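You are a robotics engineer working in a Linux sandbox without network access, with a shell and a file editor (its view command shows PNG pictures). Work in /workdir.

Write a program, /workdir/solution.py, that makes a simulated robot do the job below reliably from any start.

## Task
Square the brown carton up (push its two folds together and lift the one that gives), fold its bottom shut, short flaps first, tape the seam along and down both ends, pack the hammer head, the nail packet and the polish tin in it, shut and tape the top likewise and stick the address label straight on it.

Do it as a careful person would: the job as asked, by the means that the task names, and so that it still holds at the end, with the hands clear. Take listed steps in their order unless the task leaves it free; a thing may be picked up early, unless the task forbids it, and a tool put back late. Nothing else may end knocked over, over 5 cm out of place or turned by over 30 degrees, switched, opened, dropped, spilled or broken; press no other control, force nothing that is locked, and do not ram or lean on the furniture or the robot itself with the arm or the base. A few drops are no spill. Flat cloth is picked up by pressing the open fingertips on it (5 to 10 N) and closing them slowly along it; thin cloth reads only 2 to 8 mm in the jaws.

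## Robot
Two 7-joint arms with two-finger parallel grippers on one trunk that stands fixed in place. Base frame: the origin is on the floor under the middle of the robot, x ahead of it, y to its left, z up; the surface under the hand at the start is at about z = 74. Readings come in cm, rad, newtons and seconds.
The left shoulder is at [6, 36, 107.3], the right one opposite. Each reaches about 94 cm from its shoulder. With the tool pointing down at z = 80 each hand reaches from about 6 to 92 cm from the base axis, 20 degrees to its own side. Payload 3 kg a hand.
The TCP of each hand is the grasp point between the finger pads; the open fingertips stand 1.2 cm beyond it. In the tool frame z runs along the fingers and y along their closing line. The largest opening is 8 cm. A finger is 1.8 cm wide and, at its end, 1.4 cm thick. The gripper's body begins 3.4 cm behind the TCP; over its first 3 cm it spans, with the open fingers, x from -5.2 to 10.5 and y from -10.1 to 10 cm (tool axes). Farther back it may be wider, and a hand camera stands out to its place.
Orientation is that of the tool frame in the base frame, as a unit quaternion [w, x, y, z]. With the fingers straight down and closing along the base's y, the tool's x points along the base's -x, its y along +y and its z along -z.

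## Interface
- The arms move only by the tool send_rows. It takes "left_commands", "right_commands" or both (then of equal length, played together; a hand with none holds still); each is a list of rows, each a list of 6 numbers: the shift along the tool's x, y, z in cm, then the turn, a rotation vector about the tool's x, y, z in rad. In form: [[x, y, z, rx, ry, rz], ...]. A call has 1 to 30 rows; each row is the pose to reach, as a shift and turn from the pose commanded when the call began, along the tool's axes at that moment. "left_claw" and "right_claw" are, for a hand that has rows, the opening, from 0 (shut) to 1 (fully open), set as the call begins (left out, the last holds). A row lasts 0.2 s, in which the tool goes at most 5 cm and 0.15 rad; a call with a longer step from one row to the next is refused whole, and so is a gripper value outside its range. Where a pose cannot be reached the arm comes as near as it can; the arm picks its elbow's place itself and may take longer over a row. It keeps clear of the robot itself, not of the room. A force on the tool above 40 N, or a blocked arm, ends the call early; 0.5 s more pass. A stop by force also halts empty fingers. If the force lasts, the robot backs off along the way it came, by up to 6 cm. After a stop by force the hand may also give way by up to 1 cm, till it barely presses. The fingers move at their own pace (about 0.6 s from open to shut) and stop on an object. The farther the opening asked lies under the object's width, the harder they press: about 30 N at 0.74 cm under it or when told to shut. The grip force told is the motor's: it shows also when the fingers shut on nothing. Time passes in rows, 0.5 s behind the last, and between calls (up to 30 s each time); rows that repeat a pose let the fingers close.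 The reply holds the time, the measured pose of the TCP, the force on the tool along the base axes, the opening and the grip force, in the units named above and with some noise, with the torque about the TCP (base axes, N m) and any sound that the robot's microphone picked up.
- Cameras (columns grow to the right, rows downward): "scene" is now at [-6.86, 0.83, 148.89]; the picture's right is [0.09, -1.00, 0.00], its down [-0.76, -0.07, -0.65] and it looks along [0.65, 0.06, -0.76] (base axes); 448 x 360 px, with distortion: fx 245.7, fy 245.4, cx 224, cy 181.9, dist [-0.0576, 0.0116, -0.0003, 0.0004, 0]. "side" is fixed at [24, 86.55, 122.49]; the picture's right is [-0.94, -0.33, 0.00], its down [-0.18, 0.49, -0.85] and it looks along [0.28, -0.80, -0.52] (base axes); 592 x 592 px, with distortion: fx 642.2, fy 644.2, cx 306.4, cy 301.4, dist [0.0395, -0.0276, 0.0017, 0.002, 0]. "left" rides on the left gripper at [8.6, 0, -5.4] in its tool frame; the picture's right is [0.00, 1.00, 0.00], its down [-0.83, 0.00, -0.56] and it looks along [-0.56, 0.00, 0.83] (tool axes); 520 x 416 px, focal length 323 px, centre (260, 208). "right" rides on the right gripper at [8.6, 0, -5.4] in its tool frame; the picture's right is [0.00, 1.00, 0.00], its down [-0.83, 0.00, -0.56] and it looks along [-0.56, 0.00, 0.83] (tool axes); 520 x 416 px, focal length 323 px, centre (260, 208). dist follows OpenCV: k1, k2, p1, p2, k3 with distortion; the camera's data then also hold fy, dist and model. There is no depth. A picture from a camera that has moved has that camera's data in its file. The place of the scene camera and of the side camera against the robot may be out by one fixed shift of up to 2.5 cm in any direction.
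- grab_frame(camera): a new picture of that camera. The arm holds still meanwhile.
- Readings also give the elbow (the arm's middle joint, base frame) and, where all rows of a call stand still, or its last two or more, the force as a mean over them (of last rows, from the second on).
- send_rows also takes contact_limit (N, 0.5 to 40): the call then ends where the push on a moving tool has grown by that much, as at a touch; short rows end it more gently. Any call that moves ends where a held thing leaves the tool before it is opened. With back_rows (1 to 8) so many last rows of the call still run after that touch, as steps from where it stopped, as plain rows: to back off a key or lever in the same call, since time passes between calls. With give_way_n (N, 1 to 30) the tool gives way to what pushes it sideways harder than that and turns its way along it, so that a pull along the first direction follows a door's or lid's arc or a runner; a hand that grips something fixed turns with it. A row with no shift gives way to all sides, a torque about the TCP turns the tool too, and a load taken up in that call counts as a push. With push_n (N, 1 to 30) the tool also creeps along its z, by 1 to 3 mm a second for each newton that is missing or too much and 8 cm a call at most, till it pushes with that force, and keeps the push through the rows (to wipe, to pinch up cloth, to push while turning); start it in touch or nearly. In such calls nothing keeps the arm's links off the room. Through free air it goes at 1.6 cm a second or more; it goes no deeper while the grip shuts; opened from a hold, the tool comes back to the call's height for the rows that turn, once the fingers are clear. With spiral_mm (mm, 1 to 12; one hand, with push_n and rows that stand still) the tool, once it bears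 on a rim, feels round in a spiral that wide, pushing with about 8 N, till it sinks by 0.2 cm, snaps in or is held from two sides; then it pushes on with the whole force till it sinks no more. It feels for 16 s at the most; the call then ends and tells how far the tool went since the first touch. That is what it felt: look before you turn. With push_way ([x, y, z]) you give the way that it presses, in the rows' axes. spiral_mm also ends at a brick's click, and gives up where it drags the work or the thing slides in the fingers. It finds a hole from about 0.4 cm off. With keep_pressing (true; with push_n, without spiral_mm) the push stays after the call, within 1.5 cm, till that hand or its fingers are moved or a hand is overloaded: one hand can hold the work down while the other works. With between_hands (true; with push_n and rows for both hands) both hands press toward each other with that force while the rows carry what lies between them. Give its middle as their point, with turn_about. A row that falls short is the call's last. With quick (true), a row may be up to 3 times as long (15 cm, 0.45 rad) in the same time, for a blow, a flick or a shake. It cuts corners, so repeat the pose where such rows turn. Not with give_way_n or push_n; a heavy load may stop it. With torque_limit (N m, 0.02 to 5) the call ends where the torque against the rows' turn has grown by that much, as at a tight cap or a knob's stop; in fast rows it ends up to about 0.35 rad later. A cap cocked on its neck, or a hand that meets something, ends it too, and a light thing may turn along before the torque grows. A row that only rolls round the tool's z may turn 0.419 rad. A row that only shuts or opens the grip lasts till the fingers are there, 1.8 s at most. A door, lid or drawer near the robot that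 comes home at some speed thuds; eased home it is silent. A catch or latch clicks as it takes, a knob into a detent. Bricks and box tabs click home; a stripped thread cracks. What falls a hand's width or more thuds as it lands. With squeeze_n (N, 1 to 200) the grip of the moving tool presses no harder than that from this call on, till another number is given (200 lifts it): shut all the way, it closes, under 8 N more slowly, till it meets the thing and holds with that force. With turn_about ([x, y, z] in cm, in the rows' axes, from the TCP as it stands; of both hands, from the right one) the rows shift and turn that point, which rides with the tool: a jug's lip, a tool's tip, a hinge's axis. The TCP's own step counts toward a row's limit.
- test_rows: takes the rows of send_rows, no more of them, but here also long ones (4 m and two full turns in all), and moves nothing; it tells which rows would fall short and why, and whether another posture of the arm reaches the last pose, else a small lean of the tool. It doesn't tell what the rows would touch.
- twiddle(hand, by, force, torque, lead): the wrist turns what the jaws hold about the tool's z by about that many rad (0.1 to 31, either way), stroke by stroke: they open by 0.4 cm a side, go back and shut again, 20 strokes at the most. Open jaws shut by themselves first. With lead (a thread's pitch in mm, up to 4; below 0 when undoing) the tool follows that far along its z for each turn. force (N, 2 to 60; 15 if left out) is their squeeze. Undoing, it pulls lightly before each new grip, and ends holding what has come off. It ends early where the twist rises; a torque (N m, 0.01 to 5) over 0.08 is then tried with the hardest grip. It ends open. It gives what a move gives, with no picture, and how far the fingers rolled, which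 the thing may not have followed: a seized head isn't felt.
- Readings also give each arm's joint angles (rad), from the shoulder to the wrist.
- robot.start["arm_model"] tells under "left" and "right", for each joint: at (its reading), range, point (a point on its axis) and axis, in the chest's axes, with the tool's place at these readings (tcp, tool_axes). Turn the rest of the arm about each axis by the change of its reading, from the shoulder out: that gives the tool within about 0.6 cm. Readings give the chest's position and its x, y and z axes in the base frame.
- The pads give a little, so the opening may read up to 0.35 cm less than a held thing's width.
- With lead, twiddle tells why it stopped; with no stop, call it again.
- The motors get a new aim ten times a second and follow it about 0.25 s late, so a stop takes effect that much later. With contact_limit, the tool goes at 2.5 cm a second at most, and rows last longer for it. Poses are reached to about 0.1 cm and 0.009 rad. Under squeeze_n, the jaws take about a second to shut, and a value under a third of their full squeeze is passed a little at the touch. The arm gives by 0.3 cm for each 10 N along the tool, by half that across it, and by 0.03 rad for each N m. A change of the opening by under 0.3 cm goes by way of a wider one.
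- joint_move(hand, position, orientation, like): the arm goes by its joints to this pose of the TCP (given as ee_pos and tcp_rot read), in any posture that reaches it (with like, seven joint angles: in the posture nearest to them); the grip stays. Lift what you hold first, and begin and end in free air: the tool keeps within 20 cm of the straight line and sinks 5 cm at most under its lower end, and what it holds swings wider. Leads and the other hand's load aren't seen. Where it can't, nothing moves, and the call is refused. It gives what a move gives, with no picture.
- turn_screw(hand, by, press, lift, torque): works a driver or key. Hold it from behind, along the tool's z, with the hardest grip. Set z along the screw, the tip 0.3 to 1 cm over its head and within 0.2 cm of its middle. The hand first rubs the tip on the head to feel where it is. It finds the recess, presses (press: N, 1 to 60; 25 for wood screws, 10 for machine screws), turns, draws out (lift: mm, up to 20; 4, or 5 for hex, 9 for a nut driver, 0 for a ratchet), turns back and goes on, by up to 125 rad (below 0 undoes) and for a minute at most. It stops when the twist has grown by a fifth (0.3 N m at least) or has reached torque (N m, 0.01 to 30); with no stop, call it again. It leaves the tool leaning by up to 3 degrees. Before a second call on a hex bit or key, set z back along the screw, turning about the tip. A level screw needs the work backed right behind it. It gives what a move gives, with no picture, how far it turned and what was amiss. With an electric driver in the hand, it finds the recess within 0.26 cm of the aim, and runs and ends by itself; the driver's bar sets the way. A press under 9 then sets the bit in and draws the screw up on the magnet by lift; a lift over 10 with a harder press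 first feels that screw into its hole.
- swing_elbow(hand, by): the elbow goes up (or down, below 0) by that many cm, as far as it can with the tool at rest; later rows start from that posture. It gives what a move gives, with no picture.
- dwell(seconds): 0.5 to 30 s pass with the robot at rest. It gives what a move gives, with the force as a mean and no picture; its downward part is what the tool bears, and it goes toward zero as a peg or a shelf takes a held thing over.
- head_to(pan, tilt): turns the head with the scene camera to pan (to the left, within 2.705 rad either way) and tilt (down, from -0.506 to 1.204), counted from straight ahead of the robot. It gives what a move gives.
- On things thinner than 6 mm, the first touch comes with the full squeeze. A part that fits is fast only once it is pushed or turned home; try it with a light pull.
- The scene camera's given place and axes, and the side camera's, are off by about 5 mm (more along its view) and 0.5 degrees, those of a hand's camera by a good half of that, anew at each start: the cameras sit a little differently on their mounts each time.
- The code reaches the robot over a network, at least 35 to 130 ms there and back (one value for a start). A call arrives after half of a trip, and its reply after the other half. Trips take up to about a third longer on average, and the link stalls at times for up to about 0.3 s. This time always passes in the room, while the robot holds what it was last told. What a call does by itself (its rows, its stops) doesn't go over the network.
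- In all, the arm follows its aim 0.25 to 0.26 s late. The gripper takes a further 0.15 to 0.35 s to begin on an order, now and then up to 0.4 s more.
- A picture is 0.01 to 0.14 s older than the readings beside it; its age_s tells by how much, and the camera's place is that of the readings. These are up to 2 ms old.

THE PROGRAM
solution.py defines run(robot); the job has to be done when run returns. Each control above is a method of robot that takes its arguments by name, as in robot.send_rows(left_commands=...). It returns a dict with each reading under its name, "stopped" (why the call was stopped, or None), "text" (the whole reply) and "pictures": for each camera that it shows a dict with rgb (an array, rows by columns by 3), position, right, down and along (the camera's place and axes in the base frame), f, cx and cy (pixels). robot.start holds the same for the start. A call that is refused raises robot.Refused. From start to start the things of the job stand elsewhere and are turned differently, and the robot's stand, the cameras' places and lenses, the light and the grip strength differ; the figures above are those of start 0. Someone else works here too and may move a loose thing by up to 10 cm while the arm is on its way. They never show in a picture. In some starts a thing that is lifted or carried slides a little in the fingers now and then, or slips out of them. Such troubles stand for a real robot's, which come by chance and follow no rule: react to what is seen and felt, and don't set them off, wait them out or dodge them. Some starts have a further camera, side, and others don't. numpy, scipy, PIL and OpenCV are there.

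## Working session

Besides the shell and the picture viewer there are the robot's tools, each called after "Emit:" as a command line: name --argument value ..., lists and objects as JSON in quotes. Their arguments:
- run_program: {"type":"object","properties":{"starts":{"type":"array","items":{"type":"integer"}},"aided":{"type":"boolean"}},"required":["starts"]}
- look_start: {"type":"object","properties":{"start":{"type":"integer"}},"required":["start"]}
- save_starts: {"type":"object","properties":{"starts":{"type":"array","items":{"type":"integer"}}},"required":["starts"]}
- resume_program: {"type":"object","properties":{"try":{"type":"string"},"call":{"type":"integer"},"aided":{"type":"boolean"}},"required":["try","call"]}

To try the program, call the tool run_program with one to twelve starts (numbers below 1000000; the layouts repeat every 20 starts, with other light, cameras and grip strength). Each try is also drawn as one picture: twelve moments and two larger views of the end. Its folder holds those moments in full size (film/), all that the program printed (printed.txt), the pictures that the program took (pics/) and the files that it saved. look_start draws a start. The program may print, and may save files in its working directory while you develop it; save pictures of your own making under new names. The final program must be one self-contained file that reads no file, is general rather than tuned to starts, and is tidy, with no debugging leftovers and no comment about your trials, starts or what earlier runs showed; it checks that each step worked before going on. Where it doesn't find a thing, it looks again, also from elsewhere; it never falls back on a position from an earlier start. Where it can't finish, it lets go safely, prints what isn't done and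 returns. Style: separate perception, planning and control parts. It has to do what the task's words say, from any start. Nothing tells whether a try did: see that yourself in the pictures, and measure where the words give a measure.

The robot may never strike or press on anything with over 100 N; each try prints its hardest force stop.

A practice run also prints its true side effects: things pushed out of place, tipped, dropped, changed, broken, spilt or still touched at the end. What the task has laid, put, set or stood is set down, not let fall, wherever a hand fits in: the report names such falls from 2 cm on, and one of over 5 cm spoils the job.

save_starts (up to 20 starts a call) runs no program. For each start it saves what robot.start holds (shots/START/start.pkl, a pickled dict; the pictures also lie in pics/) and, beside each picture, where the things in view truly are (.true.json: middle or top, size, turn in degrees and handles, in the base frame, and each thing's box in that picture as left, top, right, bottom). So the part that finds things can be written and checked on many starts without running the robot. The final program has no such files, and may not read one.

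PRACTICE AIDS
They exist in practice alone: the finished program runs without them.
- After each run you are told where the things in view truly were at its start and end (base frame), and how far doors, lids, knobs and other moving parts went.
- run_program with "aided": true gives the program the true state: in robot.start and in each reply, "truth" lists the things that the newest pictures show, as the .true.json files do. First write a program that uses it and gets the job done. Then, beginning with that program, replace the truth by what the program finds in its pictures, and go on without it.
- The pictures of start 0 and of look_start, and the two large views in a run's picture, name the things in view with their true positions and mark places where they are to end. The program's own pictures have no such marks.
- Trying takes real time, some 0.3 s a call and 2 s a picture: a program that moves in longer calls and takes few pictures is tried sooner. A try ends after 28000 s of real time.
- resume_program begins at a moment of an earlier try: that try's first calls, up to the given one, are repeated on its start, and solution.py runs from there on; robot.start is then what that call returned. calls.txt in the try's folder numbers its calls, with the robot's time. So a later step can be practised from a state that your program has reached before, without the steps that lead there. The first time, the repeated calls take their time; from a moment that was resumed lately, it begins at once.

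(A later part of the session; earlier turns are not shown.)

View /workdir/tmp/m.png

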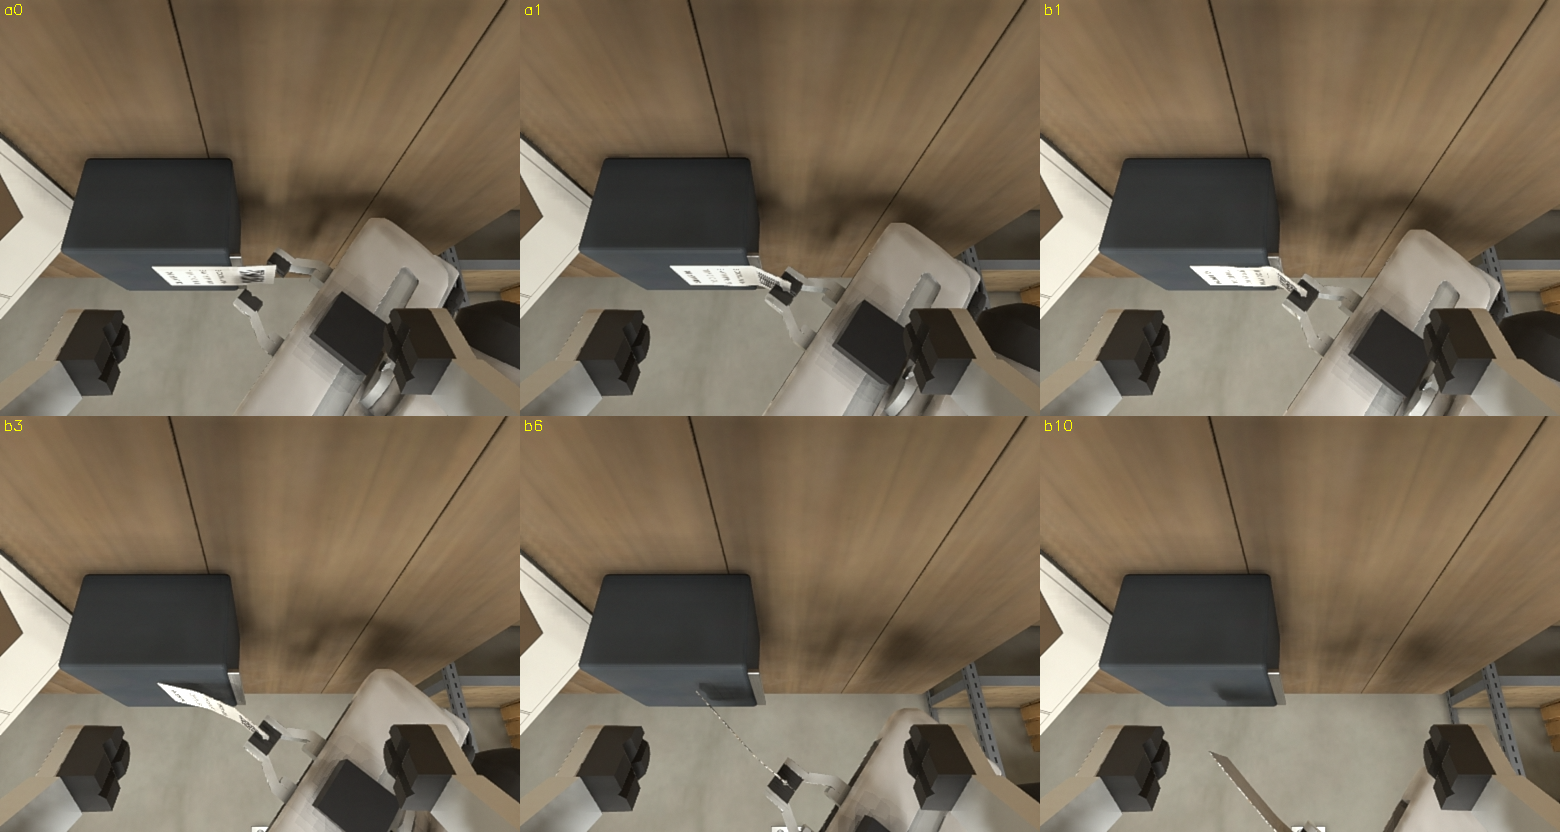

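```bash
cd /workdir; ls dev tmp | head -100
```

```text
dev:
base.py
e1.py
e10.py
e11.py
e12.py
e13.py
e14.py
e15.py
e16.py
e17.py
e18.py
e19.py
e2.py
e20.py
e21.py
e22.py
e23.py
e24.py
e25.py
e26.py
e27.py
e28.py
e3.py
e4.py
e5.py
e6.py
e7.py
e8.py
e9.py

tmp:
arm.py
crop.py
k1.py
k2.py
lay.py
m.png
m2.png
m3.png
mont.py
r1.py
truth.py
```

```bash
cd /workdir; cat dev/base.py
```

```text
import numpy as np, cv2, pickle
from scipy.spatial.transform import Rotation as Rot, Slerp

def unit(v):
    v = np.asarray(v, float)
    return v / np.linalg.norm(v)

def frame(z, y):
    z = unit(z); y = np.asarray(y, float); y = unit(y - z * (y @ z))
    return np.column_stack([np.cross(y, z), y, z])

def frame_zx(z, x):
    z = unit(z); x = np.asarray(x, float); x = unit(x - z * (x @ z))
    return np.column_stack([x, np.cross(z, x), z])

def rotv(v):
    return Rot.from_rotvec(np.asarray(v, float)).as_matrix()
def rz(a): return rotv([0, 0, a])
def ry(a): return rotv([0, a, 0])
def rx(a): return rotv([a, 0, 0])
DOWN = frame([0, 0, -1], [0, 1, 0])
def q2m(q): return Rot.from_quat([q[1], q[2], q[3], q[0]]).as_matrix()
def m2q(m):
    q = Rot.from_matrix(m).as_quat()
    return [q[3], q[0], q[1], q[2]]
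np.set_printoptions(precision=1, suppress=True, linewidth=200)

class Bot:
    def __init__(s, robot):
        s.r = robot; s.last = robot.start
        s.cmd = {h: s.meas(h) for h in ('left', 'right')}
        s.n = 0
    def meas(s, h):
        return np.array(s.last[h + '_ee_pos'], float), q2m(s.last[h + '_tcp_rot'])
    def force(s, h): return np.array(s.last[h + '_ft_force'])
    def width(s, h): return s.last[h + '_grip_width']
    def take(s, rep):
        if 'left_ee_pos' in rep: s.last = rep
        return rep
    def rows(s, h, poses):
        p0, R0 = s.cmd[h]
        return [list(R0.T @ (p - p0)) + list(Rot.from_matrix(R0.T @ R).as_rotvec()) for p, R in poses]
    def play(s, paths, claws={}, **kw):
        n = len(next(iter(paths.values())))
        for i in range(0, n, 30):
            a = {h + '_commands': s.rows(h, P[i:i + 30]) for h, P in paths.items()}
            for h, c in claws.items(): a[h + '_claw'] = c
            rep = s.take(s.r.send_rows(**a, **kw))
            if s.extra(): print('   note:', [e[:110] for e in s.extra()])
            for h, P in paths.items():
                s.cmd[h] = P[i:i + 30][-1]
            if rep['stopped'] or 'push_n' in kw or 'give_way_n' in kw:
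                for h in paths: s.cmd[h] = s.rest(h)
                if rep['stopped']:
                    pass
                    return rep
            for h in paths:
                p, R = s.rest(h)
                e = np.linalg.norm(p - s.cmd[h][0]); a = np.linalg.norm(Rot.from_matrix(R.T @ s.cmd[h][1]).as_rotvec())
                F = np.linalg.norm(s.force(h))
                if e > 0.7 + 0.015 * F or a > 0.04 + 0.002 * F:
                    print('   off by', h, round(e, 2), round(a, 3), p, s.cmd[h][0], s.force(h), s.extra())
                    s.cmd[h] = (p, R)
        return rep
    def extra(s):
        return [l for l in s.last['text'].split('\n') if not l.startswith(('time_s', 'left_', 'right_', 'chest', 'head pan', 'stops so far')) and 'joints allow' not in l]
    def rest(s, h):
        p, R = s.meas(h); f = R.T @ s.force(h)
        if np.linalg.norm(f) > 2.5: p = p - R @ (f * [0.028, 0.028, 0.03])
        return p, R
    def line(s, a, b, n):
        rv = Rot.from_matrix(a[1].T @ b[1]).as_rotvec()
        return [(a[0] + (b[0] - a[0]) * t, a[1] @ rotv(rv * t)) for t in np.arange(1, n + 1) / n]
    def steps(s, a, b, v=4.0, w=0.13):
        ang = np.linalg.norm(Rot.from_matrix(a[1].T @ b[1]).as_rotvec())
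        return max(1, int(np.ceil(max(np.linalg.norm(b[0] - a[0]) / v, ang / w))))
    def move(s, v=4.0, w=0.13, claws={}, hold=0, kw={}, **way):
        """way: left=[(p,R),...], right=[...]"""
        ways = {h: [(np.array(p, float), R) for p, R in (W if isinstance(W, list) else [W])] for h, W in way.items()}
        paths = {h: [] for h in ways}
        cur = {h: s.cmd[h] for h in ways}
        for k in range(max(len(W) for W in ways.values())):
            nxt = {h: (W[k] if k < len(W) else W[-1]) for h, W in ways.items()}
            nxt = {h: (p, cur[h][1] if R is None else R) for h, (p, R) in nxt.items()}
            n = max(s.steps(cur[h], nxt[h], v, w) for h in ways)
            for h in ways: paths[h] += s.line(cur[h], nxt[h], n)
            cur = nxt
        for h in ways: paths[h] += [cur[h]] * hold
        return s.play(paths, claws, **kw)
    def go(s, h, *way, claw=None, v=4.0, w=0.13, hold=0, **kw):
        return s.move(v=v, w=w, claws={} if claw is None else {h: claw}, hold=hold, kw=kw, **{h: list(way)})
    def grip(s, h, c, n=1, **kw):
        return s.play({h: [s.cmd[h]] * n}, {h: c}, **kw)
    def jm(s, h, p, R, like=None):
        a = dict(hand=h, position=list(map(float, p)), orientation=m2q(R))
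        if like is not None: a['like'] = list(map(float, like))
        rep = s.take(s.r.joint_move(**a)); s.cmd[h] = (np.array(p, float), R)
        return rep
    def pic(s, cam, name=None):
        rep = s.take(s.r.grab_frame(camera=cam))
        p = rep['pictures'][cam]
        if name:
            pickle.dump((p, rep.get('truth')), open(name + '.pkl', 'wb'))
            cv2.imwrite(name + '.png', p['rgb'][..., ::-1])
        return p
    def show(s, tag=''):
        L = s.last
        print(tag, 't=%.1f' % L['time_s'], ' | '.join('%s %s F%s w%.2f' % (h[0].upper(), np.array(L[h + '_ee_pos']), np.array(L[h + '_ft_force']), L[h + '_grip_width']) for h in ('left', 'right')))

CAM_P = np.array([8.6, 0, -5.4]); CAM_A = unit([-0.5632, 0, 0.8263])
def look_pose(target, direction, dist, right):
    """tool pose that puts the hand camera at dist from target, looking along direction."""
    a = unit(direction); r = np.asarray(right, float); r = unit(r - a * (r @ a))
    C = np.column_stack([r, np.cross(a, r), a])
    T = np.column_stack([[0, 1, 0], np.cross(CAM_A, [0, 1, 0]), CAM_A])
    R = C @ T.T
    return np.asarray(target, float) - a * dist - R @ CAM_P, R

def state(b, cam='side', name=None):
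    b.pic(cam, name)
    T = b.last['truth']; T = T['things'] if isinstance(T, dict) else T
    th = {t['name']: t for t in T}
    o = []
    for n, t in th.items():
        if 'now' in t: o.append('%s=%.0f' % (''.join(w[0] for w in n.split()[2:]).replace('bw', 'Bw') if 'wall' in n else n.split()[2][0].upper() + n.split()[3][0], t['now']))
    s = ' '.join(sorted(o))
    for n in ('brown carton', 'brown carton inside'):
        if n in th: t = th[n]; s += ' | %s %s y%s t%s' % (n[-6:], t.get('centre', t.get('top')), t['yaw'], t.get('tilt'))
    print('[%s] %s' % (name, s))
    return th

def project(pic, P):
    P = np.asarray(P, float) - pic['position']
    z = P @ pic['along']; x = P @ pic['right'] / z; y = P @ pic['down'] / z
    if 'dist' in pic:
        k1, k2, p1, p2, k3 = pic['dist']; r2 = x * x + y * y; g = 1 + r2 * (k1 + r2 * (k2 + r2 * k3))
        x, y = x * g + 2 * p1 * x * y + p2 * (r2 + 2 * x * x), y * g + p1 * (r2 + 2 * y * y) + 2 * p2 * x * y
    return np.stack([pic['cx'] + pic['f'] * x, pic['cy'] + pic.get('fy', pic['f']) * y], -1)

def rectify(pic, o, u, v, ur, vr, res, grid=True):
    U, V = np.meshgrid(np.arange(ur[0], ur[1], 1 / res), np.arange(vr[1], vr[0], -1 / res))
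    q = project(pic, np.asarray(o, float) + U[..., None] * u + V[..., None] * v).astype(np.float32) - 0.5
    im = cv2.remap(pic['rgb'], q[..., 0], q[..., 1], cv2.INTER_CUBIC)[..., ::-1].copy()
    if grid:
        for a in range(int(ur[0]), int(ur[1]) + 1):
            for c in range(int(vr[0]), int(vr[1]) + 1):
                x, y = int(round((a - ur[0]) * res)), int(round((vr[1] - c) * res))
                cv2.circle(im, (x, y), 2 if a % 5 == 0 and c % 5 == 0 else 1, (0, 255, 0) if a % 5 == 0 and c % 5 == 0 else (255, 255, 0), -1)
                if a % 5 == 0 and c % 5 == 0: cv2.putText(im, '%d,%d' % (a, c), (x + 2, y - 3), 0, 0.35, (0, 255, 0), 1)
    return im

def lean(a, deg, cam_up=True):
    """fingers point down and toward horizontal direction a; closing across it"""
    a = unit(a); t = np.radians(deg)
    z = a * np.sin(t) + np.array([0, 0, -np.cos(t)])
    x = a * np.cos(t) + np.array([0, 0, np.sin(t)])
    return frame_zx(z, x if cam_up else -x)
def tip(p, R, off=(0, 0, 1.2)):
    return np.asarray(p, float) - R @ np.asarray(off, float), R
A = lambda *v: np.array(v, float)
def truth0(b):
    T = b.last['truth']; T = T['things'] if isinstance(T, dict) else T
    return {t['name']: t for t in T}
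def phi(b, cam='scene'):
    b.pic(cam); th = truth0(b)
    for n, f in (('brown carton left wall', 0), ('brown carton right wall', 0), ('brown carton back wall', 1)):
        if n in th: return abs(180 * f - th[n]['now'])
def ph(b):
    th = truth0(b)
    for n, f in (('brown carton left wall', 0), ('brown carton right wall', 0), ('brown carton back wall', 1)):
        if n in th: return abs(180 * f - th[n]['now'])
def gun_tool(P, a, t, ug=-4.0, n=(0, 0, -1)):
    """tool pose with the roller's centre at P, gun tilted a deg against the surface normal n, travel t"""
    a = np.radians(a); n = unit(n); t = unit(t)
    u = n * np.cos(a) + t * np.sin(a); v = n * np.sin(a) - t * np.cos(a)
    return np.asarray(P, float) + (ug - 14.15) * u + 3.35 * v, np.column_stack([-u, v, np.cross(-u, v)])
def ft(b, h, tag=''):
    L = b.last
    print(tag, 'p', np.array(L[h + '_ee_pos']), 'F', np.array(L[h + '_ft_force']), 'T', np.round(L[h + '_ft_torque'], 2).tolist(), 'w%.2f g%.0f' % (L[h + '_grip_width'], L[h + '_grasp_force']))
def quarter(b, C, half, psi0, psi1, grab, C1, lift, op=0.55, pre=0.22):
    """turn the carton about y. C: its middle now, C1: its middle afterwards, half: half width along y, grab: grip point from the middle now"""
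    def poses(mid, t, gap):
        Q = ry(np.radians((psi1 - psi0) * t)); o = {}
        for h, sg in (('left', 1), ('right', -1)):
            R = Q @ ry(np.radians(psi0)) @ lean([0, -sg, 0], 58, True)
            o[h] = tip(mid + Q @ grab + [0, sg * (half + gap), 0], R, (0.9, 0, 1.2))
        return o
    up = lambda P, dz: {h: (p + [0, 0, dz], R) for h, (p, R) in P.items()}
    seq = lambda *Ps: {h: [P[h] for P in Ps] for h in Ps[0]}
    b.move(claws=dict(left=op, right=op), **seq(up(poses(C, 0, 3.5), 8), poses(C, 0, 3), poses(C, 0, 1)))
    b.move(v=0.3, hold=3, **seq(poses(C, 0, -pre))); b.show('grip')
    hi = lambda t: C + (C1 - C) * t + [0, 0, lift(t)]
    b.move(v=1.5, w=0.1, hold=2, **seq(*[poses(hi(t), t, -pre) for t in np.linspace(0, 1, 10)])); b.show('turned')
    b.move(v=0.4, hold=2, **seq(poses(C1, 1, -pre))); b.show('down')
    b.move(v=0.5, **seq(poses(C1, 1, 1), poses(C1, 1, 3)))
    b.move(**seq(up(poses(C1, 1, 5), 8)))
def flap_pose(H, e, th, r, gam, sgn):
    """open hand whose inner finger holds a flap (hinge H, e = outward) at th deg; sgn: tool y = sgn*e"""
    t, g = np.radians(th), np.radians(gam); up = A(0, 0, 1)
    z = -e * np.sin(g) - up * np.cos(g); R = frame(z, sgn * e)
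    w = -e * np.sin(t) + up * np.cos(t); n = e * np.cos(t) + up * np.sin(t)
    off = min([R @ A(0, -sgn * y, 1.2) for y in (4.0, 5.4)], key=lambda o: o @ n)
    mid = R @ A(0, -sgn * 4.7, 1.2)
    return H + w * (r - mid @ w) + n * (0.35 - off @ n), R
def mid(th):
    for p, q in (('brown carton', 'brown carton back wall'), ('brown carton left wall', 'brown carton right wall')):
        if p in th and q in th: return (A(*th[p]['centre']) + th[q]['centre']) / 2
    return A(*th['brown carton inside']['top'])
def long_pose(H, e, th, r, tilt=45):
    t = np.radians(th); up = A(0, 0, 1); R = lean(-e, tilt, False)
    w = -e * np.sin(t) + up * np.cos(t); n = e * np.cos(t) + up * np.sin(t)
    off = min([R @ A(x, 0, 1.2) for x in (0.9, -0.9)], key=lambda o: o @ n); m = R @ A(0, 0, 1.2)
    return H + w * (r - m @ w) + n * (0.35 - off @ n), R
def press(b, h, n, way=(0, 0, -1), rows=5):
    return b.play({h: [b.cmd[h]] * rows}, push_n=n, keep_pressing=True, push_way=list(b.cmd[h][1].T @ unit(way)))
def half_turn(b, C, C1, half=7.35, op=0.7, pre=0.25, l0=65):
    def poses(mid, t, gap):
        Q = ry(np.pi * t); deg = l0 + (180 - 2 * l0) * t; o = {}
        e = -0.9 if deg < 90 else 0.9
        for h, sg in (('left', 1), ('right', -1)):
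            o[h] = tip(mid + Q @ A(0, sg * (half + gap), -1.1 - e), Q @ lean([0, -sg, 0], deg, False), (e, 0, 1.2))
        return o
    up = lambda P, dz: {h: (p + [0, 0, dz], R) for h, (p, R) in P.items()}
    seq = lambda *Ps: {h: [P[h] for P in Ps] for h in Ps[0]}
    b.move(claws=dict(left=op, right=op), **seq(up(poses(C, 0, 5), 10), poses(C, 0, 3), poses(C, 0, 1)))
    b.move(v=0.3, hold=3, **seq(poses(C, 0, -pre))); b.show('grip')
    H = A(*C[:2], 91.5); H1 = A(*C1[:2], 89)
    b.move(v=1.5, w=0.1, hold=2, **seq(*[poses(H + (H1 - H) * t ** 3, t, -pre) for t in np.linspace(0, 1, 17)])); b.show('turned'); print(np.array(b.last['left_joint angles']), np.array(b.last['right_joint angles']))
    b.move(v=1.5, hold=1, **seq(poses(C1 + [0, 0, 1], 1, -pre)))
    b.move(v=0.4, hold=2, **seq(poses(C1, 1, -pre))); b.show('down')
    b.move(v=0.5, **seq(poses(C1, 1, 1), poses(C1, 1, 3)))
    b.move(**seq(up(poses(C1, 1, 5), 14)))
def out_pose(H, e, th, r, R):
    """fingertips on the inner face of a flap at th deg"""
    t = np.radians(th); up = A(0, 0, 1)
    w = -e * np.sin(t) + up * np.cos(t); n = -(e * np.cos(t) + up * np.sin(t))
    off = min([R @ A(x, 0, 1.2) for x in (0.9, -0.9)], key=lambda o: o @ n); m = R @ A(0, 0, 1.2)
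    return H + w * (r - m @ w) - n * (off @ n), R
def in_pose(H, e, th, r, R):
    """fingertips on the outer face of a flap at th deg"""
    t = np.radians(th); up = A(0, 0, 1)
    w = -e * np.sin(t) + up * np.cos(t); n = e * np.cos(t) + up * np.sin(t)
    off = min([R @ A(x, 0, 1.2) for x in (0.9, -0.9)], key=lambda o: o @ n)
    return H + w * r + n * 0.35 - off, R
def finger_pose(H, e, th, r, R, gap):
    """outer finger of an open hand (closing along e) on a flap's outer face"""
    t = np.radians(th); up = A(0, 0, 1)
    w = -e * np.sin(t) + up * np.cos(t); n = e * np.cos(t) + up * np.sin(t)
    sg = np.sign(R[:, 1] @ e)
    off = min([R @ A(x, sg * gap / 2, 1.2) for x in (0.9, -0.9)], key=lambda o: o[2])
    return H + w * r + n * 0.35 - off, R
def roll(b, h, poses, way, n, **k):
    return b.go(h, *poses, push_n=n, push_way=list(b.cmd[h][1].T @ unit(way)), **k)
```

```bash
cd /workdir; for e in 7 13 14 15 16; do echo "#### e$e"; cat dev/e$e.py; done
```

```text
#### e7
def run(robot):
    b = Bot(robot)
    X, Ay = 48.0, 27.6
    def servo(F):
        for i in range(5):
            f = -b.force('right')[1]
            if abs(f - F) < 1.3: break
            b.go('right', (b.cmd['right'][0] + [0, np.clip((F - f) * 0.06, -1, 0.5), 0], None), hold=1, v=0.25)
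    ll, zl, lr, zr = 4, 74.2, -4, 74.35
    RL = lean([0, -1, 0], ll, True); RR = lean([0, 1, 0], lr, False)
    l = lambda y, z: tip([X, y, z], RL, (0.9, 0, 1.2)); r = lambda y, z: tip([X, y, z], RR, (-0.9, 0, 1.2))
    b.move(left=[l(Ay + 1.5, zl + 1), l(Ay + 1.5, zl), l(Ay + 0.05, zl)], right=[r(Ay - 35.5, zr + 2), r(Ay - 35.5, zr), r(Ay - 34.1, zr)], v=1, hold=1)
    servo(10)
    b.go('right', (b.cmd['right'][0] + [0, 0, 1.2], None), v=0.3, hold=1)
    b.pic('scene')
    for F in (14, 18, 22, 26, 30, 34):
        servo(F); a = ph(b); print(F, a)
        if a > 3.5: break
    servo(7); b.show('gave'); print(ph(b))
    def pose(phi, tau, By, th, lag, rl, pre):
        f, t = np.radians(phi - tau), np.radians(tau)
        B = A(X, By, 74.38); w = A(0, -np.cos(f), np.sin(f)); n = A(0, np.sin(f), np.cos(f))
        Ap = B + 20 * A(0, np.cos(t), np.sin(t)); C = B + 14 * w
        dz = 1.8 * np.sin(np.radians(min(th, 48))) - 0.3
        h = (dz - 0.36 * np.cos(f)) / np.sin(f)
        P = Ap + A(0, (max(h, 0) * w + 0.36 * n)[1] - pre, dz)
        return tip(P, lean([0, -1, 0], th), (0.9, 0, 1.2)), tip(C + [0, -0.36 * np.sin(f) + pre, 0], lean([0, 1, 0], rl, False), (-0.9, 0, 1.2 - lag))
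    def track(keys):
        L, R = [], []
        for k0, k1 in zip(keys, keys[1:]):
            n = int(max(abs(k1[0] - k0[0]) / 2, abs(k1[3] - k0[3]) / 4, abs(k1[2] - k0[2]) / 1, 1))
            for s in np.arange(1, n + 1) / n:
                l, r = pose(*(A(*k0) + (A(*k1) - A(*k0)) * s)); L.append(l); R.append(r)
        rep = b.play(dict(left=L + L[-1:] * 3, right=R + R[-1:] * 3)); b.show(keys[-1][0]); state(b, name='k%d' % keys[-1][0])
        return not rep['stopped']
    B0 = Ay - 20
    K = [(7, 0, B0, 4, 0.5, -4, 0.3), (24, 0, B0, 4, 0.7, 0, 0.25), (30, 0, B0 - 7, 4, 0.75, 0, 0.2), (50, 0, B0 - 10, 25, 0.75, 0, 0.15), (65, 0, B0 - 10, 45, 0.9, 0, 0.1), (80, 0, B0 - 10, 48, 2, 0, 0.1),
         (100, 18, B0 - 10, 60, 2, 0, 0.1), (140, 42, B0 - 10, 75, 2, 15, 0.1), (101, 16, B0 - 10, 65, 2, 5, 0), (85, 10, B0 - 10, 60, 2, 0, 0)]
    l0, r0 = pose(*K[0]); b.move(left=[l0], right=[r0], v=0.3)
    for k in range(len(K) - 1):
        if not track(K[k:k + 2]): return
    b.move(left=[(b.cmd['left'][0] + [0, 5, 3], None)], right=[(b.cmd['right'][0] + [0, -6, 0], None)], v=0.5)
    state(b, name='rel')
#### e13
def run(robot):
    b = Bot(robot)
    b.move(left=[(b.cmd['left'][0] + [0, 3, 12], None)], right=[(b.cmd['right'][0] + [0, -3, 12], None), ([48, -14, 100], DOWN)])
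    quarter(b, A(48, 7.0, 81.3), 10.35, -35, 55, A(0, 0, 0), A(52, 7, 85.6), lambda t: 1 + 3 * np.sin(np.pi * t))
    b.move(left=[([52, 25, 102], DOWN)], right=[([52, -11, 102], DOWN)], claws=dict(left=1, right=1))
    th = state(b, name='a0')
    C = A(*th['brown carton inside']['top']); print(C, th['brown carton'])
    C = (A(*th['brown carton front wall' if 'brown carton front wall' in th else 'brown carton']['centre']) + th['brown carton back wall']['centre']) / 2
    def go(*keys):
        b.move(v=1, hold=2, **{h: [flap_pose(A(C[0], C[1] + sg * 10, 89.8), A(0, sg, 0), t, r, 15, sg) for t, r in keys] for h, sg in (('left', 1), ('right', -1))})
    go((-25, 5.5)); go((0, 5), (30, 4.5), (60, 4), (90, 3.3)); b.show(90); state(b, name='a1')
    go((110, 3), (130, 3)); b.show(130); state(b, name='a2')
    go((145, 3)); b.show(145); state(b, name='a3')
    go((110, 3), (70, 3), (30, 5)); state(b, name='a4')
#### e14
def mid(th):
    for p, q in (('brown carton', 'brown carton back wall'), ('brown carton left wall', 'brown carton right wall')):
        if p in th and q in th: return (A(*th[p]['centre']) + th[q]['centre']) / 2
    return A(*th['brown carton inside']['top'])
def long_pose(H, e, th, r, tilt=45):
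    t = np.radians(th); up = A(0, 0, 1); R = lean(-e, tilt, False)
    w = -e * np.sin(t) + up * np.cos(t); n = e * np.cos(t) + up * np.sin(t)
    off = min([R @ A(x, 0, 1.2) for x in (0.9, -0.9)], key=lambda o: o @ n); m = R @ A(0, 0, 1.2)
    return H + w * (r - m @ w) + n * (0.35 - off @ n), R
def run(robot):
    b = Bot(robot); C = A(52.1, 7.15, 0)
    def go(*keys):
        b.move(v=1, hold=2, **{h: [flap_pose(A(C[0], C[1] + sg * 10, 89.8), A(0, sg, 0), t, r, 15, sg) for t, r in keys] for h, sg in (('left', 1), ('right', -1))})
    for t in (152, 160, 168):
        go((t, 3.2)); b.show(t); state(b)
        if np.linalg.norm(b.force('left')) > 12: break
    go((110, 3), (70, 3), (30, 5)); state(b)
    go((70, 3), (110, 3), (t - 5, 3.2)); robot.dwell(seconds=25)
    go((110, 3), (70, 3), (30, 5)); state(b)
    b.move(left=[([52, 22, 104], DOWN), ([59.3, 12, 104], rz(-np.pi / 2) @ DOWN), ([59.3, 7.1, 102], None)], right=[([52, -12, 104], DOWN), ([52, -22, 104], DOWN), ([52, -22, 104], DOWN)], claws=dict(left=0.5))
    b.go('left', ([59.3, 7.1, 95.3], None), v=2); b.grip('left', 0, 3); b.show('pinch')
    b.go('left', *[(C + rz(a) @ A(7.2, 0, 95.3), rz(a - np.pi / 2) @ DOWN) for a in np.linspace(0, np.pi / 2, 10)[1:]], w=0.08, hold=2); b.show('spun')
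    b.grip('left', 0.4, 3); b.go('left', (b.cmd['left'][0] + [0, 0, 6], None), (b.cmd['left'][0] + [0, 8, 6], None))
    th = state(b, name='a0'); C = mid(th); print(C)
    def go(*keys):
        b.move(v=1, hold=2, **{h: [long_pose(A(C[0] + 4, C[1] + sg * 7, 90.2), A(0, sg, 0), t, r) for t, r in keys] for h, sg in (('left', 1), ('right', -1))})
    b.move(claws=dict(left=0.4, right=0.4), **{h: [long_pose(A(C[0] + 4, C[1] + sg * 11, 94), A(0, sg, 0), 0, 5)] for h, sg in (('left', 1), ('right', -1))})
    go((-20, 5.5))
    for t in (15, 30, 60, 90):
        go((t - 15, 5), (t, 5 if t < 90 else 4)); b.show(t); state(b, name='l%d' % t)
#### e15
def run(robot):
    b = Bot(robot); C = A(52.1, 7.9, 0); Z = 90.55; ey = A(0, 1, 0)
    def go(*keys):
        b.move(v=1, hold=2, **{h: [long_pose(A(C[0] + 4, C[1] + sg * 7, 90.2), A(0, sg, 0), t, r) for t, r in keys] for h, sg in (('left', 1), ('right', -1))})
    go((94, 4)); robot.dwell(seconds=4); b.show('hold'); go((60, 5), (30, 5), (0, 6))
    th = state(b, name='a0'); C = mid(th); print(C)
    RS = lean([1, 0, 0], 25, False); X = C[0] - 6
    b.move(left=[([C[0], C[1] + 12, 102], None), tip([X, C[1], 99], RS)], right=[([56, -8, 104], None), ([54, -19, 100], rz(0.17) @ DOWN)], claws=dict(left=1, right=0.6))
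    b.go('left', tip([X, C[1], 95], RS), tip([X, C[1], Z + 0.3], RS), v=1, hold=2); b.show('straddle'); state(b, name='a1')
    b.pic('right'); b.pic('scene'); g = truth0(b)['red tape gun']; print(g)
    Rg = rz(np.radians(g['yaw'])); p = A(*g['centre']) + Rg @ [-4, -1.7, 0]; R = Rg @ DOWN
    b.go('right', (p + [0, 0, 8], R), (p, R), v=2, hold=1); b.grip('right', 0, 4); ft(b, 'right', 'shut')
    T = [-1, 0, 0]; xf = C[0] + 10.35 + 1.3
    b.go('right', (p + [0, 0, 24], R), gun_tool([xf + 4, -14, 88], 25, T), gun_tool([xf + 3, C[1], 85], 25, T), gun_tool([xf + 1, C[1], 84.5], 25, T), hold=2); ft(b, 'right', 'free')
    b.go('right', gun_tool([xf - 1, C[1], 84.5], 25, T), contact_limit=2, v=0.2); ft(b, 'right', 'touch')
    xf = b.cmd['right'][0][0] - gun_tool([0, 0, 0], 25, T)[0][0]; print('xf', xf - C[0])
    b.go('right', gun_tool([xf - 0.25, C[1], 84.5], 25, T), hold=3); ft(b, 'right', 'press'); b.show()
    for z in (86, 88, 89.8):
        b.go('right', gun_tool([xf - 0.25, C[1], z], 25, T), v=0.5, hold=2); ft(b, 'right', z)
    state(b, name='a3')
    for a in (30, 60, 90):
        r = np.radians(a); b.go('right', gun_tool([xf - 0.25 - 1.9 * (1 - np.cos(r)), C[1], 89.8 + 1.9 * np.sin(r)], 25, T), v=0.4, hold=2); ft(b, 'right', 'c%d' % a)
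    b.go('right', gun_tool([C[0] + 4, C[1], Z + 1.15], 25, T), v=0.5, hold=2); ft(b, 'right', 'top'); b.show()
    state(b, name='a4'); b.pic('scene', 'a5')
#### e16
def press(b, h, n, way=(0, 0, -1), rows=5):
    return b.play({h: [b.cmd[h]] * rows}, push_n=n, keep_pressing=True, push_way=list(b.cmd[h][1].T @ unit(way)))
def run(robot):
    b = Bot(robot); C = A(52.0, 7.9, 0); Z = 90.55
    RS = lean([1, 0, 0], 25, False); X = C[0] - 4
    b.go('left', tip([X, C[1], 96], RS), tip([X, C[1], 92.5], RS), v=1, claw=0.8); b.go('left', tip([X, C[1], Z + 0.6], RS), v=0.5, claw=0.6, hold=1)
    press(b, 'left', 18); b.show('straddle'); state(b, name='a1')
    b.pic('scene'); g = truth0(b)['red tape gun']
    Rg = rz(np.radians(g['yaw'])); p = A(*g['centre']) + Rg @ [-4, -1.7, 0]; R = Rg @ DOWN
    b.go('right', (p + [0, 0, 8], R), (p, R), v=2, hold=2); b.grip('right', 0, 4); ft(b, 'right', 'shut')
    T = [-1, 0, 0]; xf = C[0] + 10.35 + 1.3; th = 35
    b.go('right', (p + [0, 0, 24], R), gun_tool([xf + 4, -14, 88], th, T), gun_tool([xf + 3, C[1], 85], th, T), gun_tool([xf + 1, C[1], 84.5], th, T), hold=2); ft(b, 'right', 'free')
    b.go('right', gun_tool([xf - 0.4, C[1], 84.5], th, T), v=0.3, hold=3); ft(b, 'right', 'press'); b.show()
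    for z in (86, 88, 89.8):
        b.go('right', gun_tool([xf - 0.4, C[1], z], th, T), v=0.5, hold=2); ft(b, 'right', z)
    state(b, name='a3')
    for a in (30, 60, 90):
        r = np.radians(a); b.go('right', gun_tool([xf - 0.3 - 1.9 * (1 - np.cos(r)), C[1], 89.8 + 1.95 * np.sin(r)], th, T), v=0.4, hold=2); ft(b, 'right', 'c%d' % a)
    b.go('right', gun_tool([C[0] + 7, C[1], Z + 1.15], 25, T), v=0.5, hold=2); ft(b, 'right', 'top'); b.show()
    b.go('right', gun_tool([C[0] + 4, C[1], Z + 1.15], 25, T), v=0.5, hold=2); ft(b, 'right', 'top'); b.show()
    state(b, name='a4'); b.pic('scene', 'a5')
```

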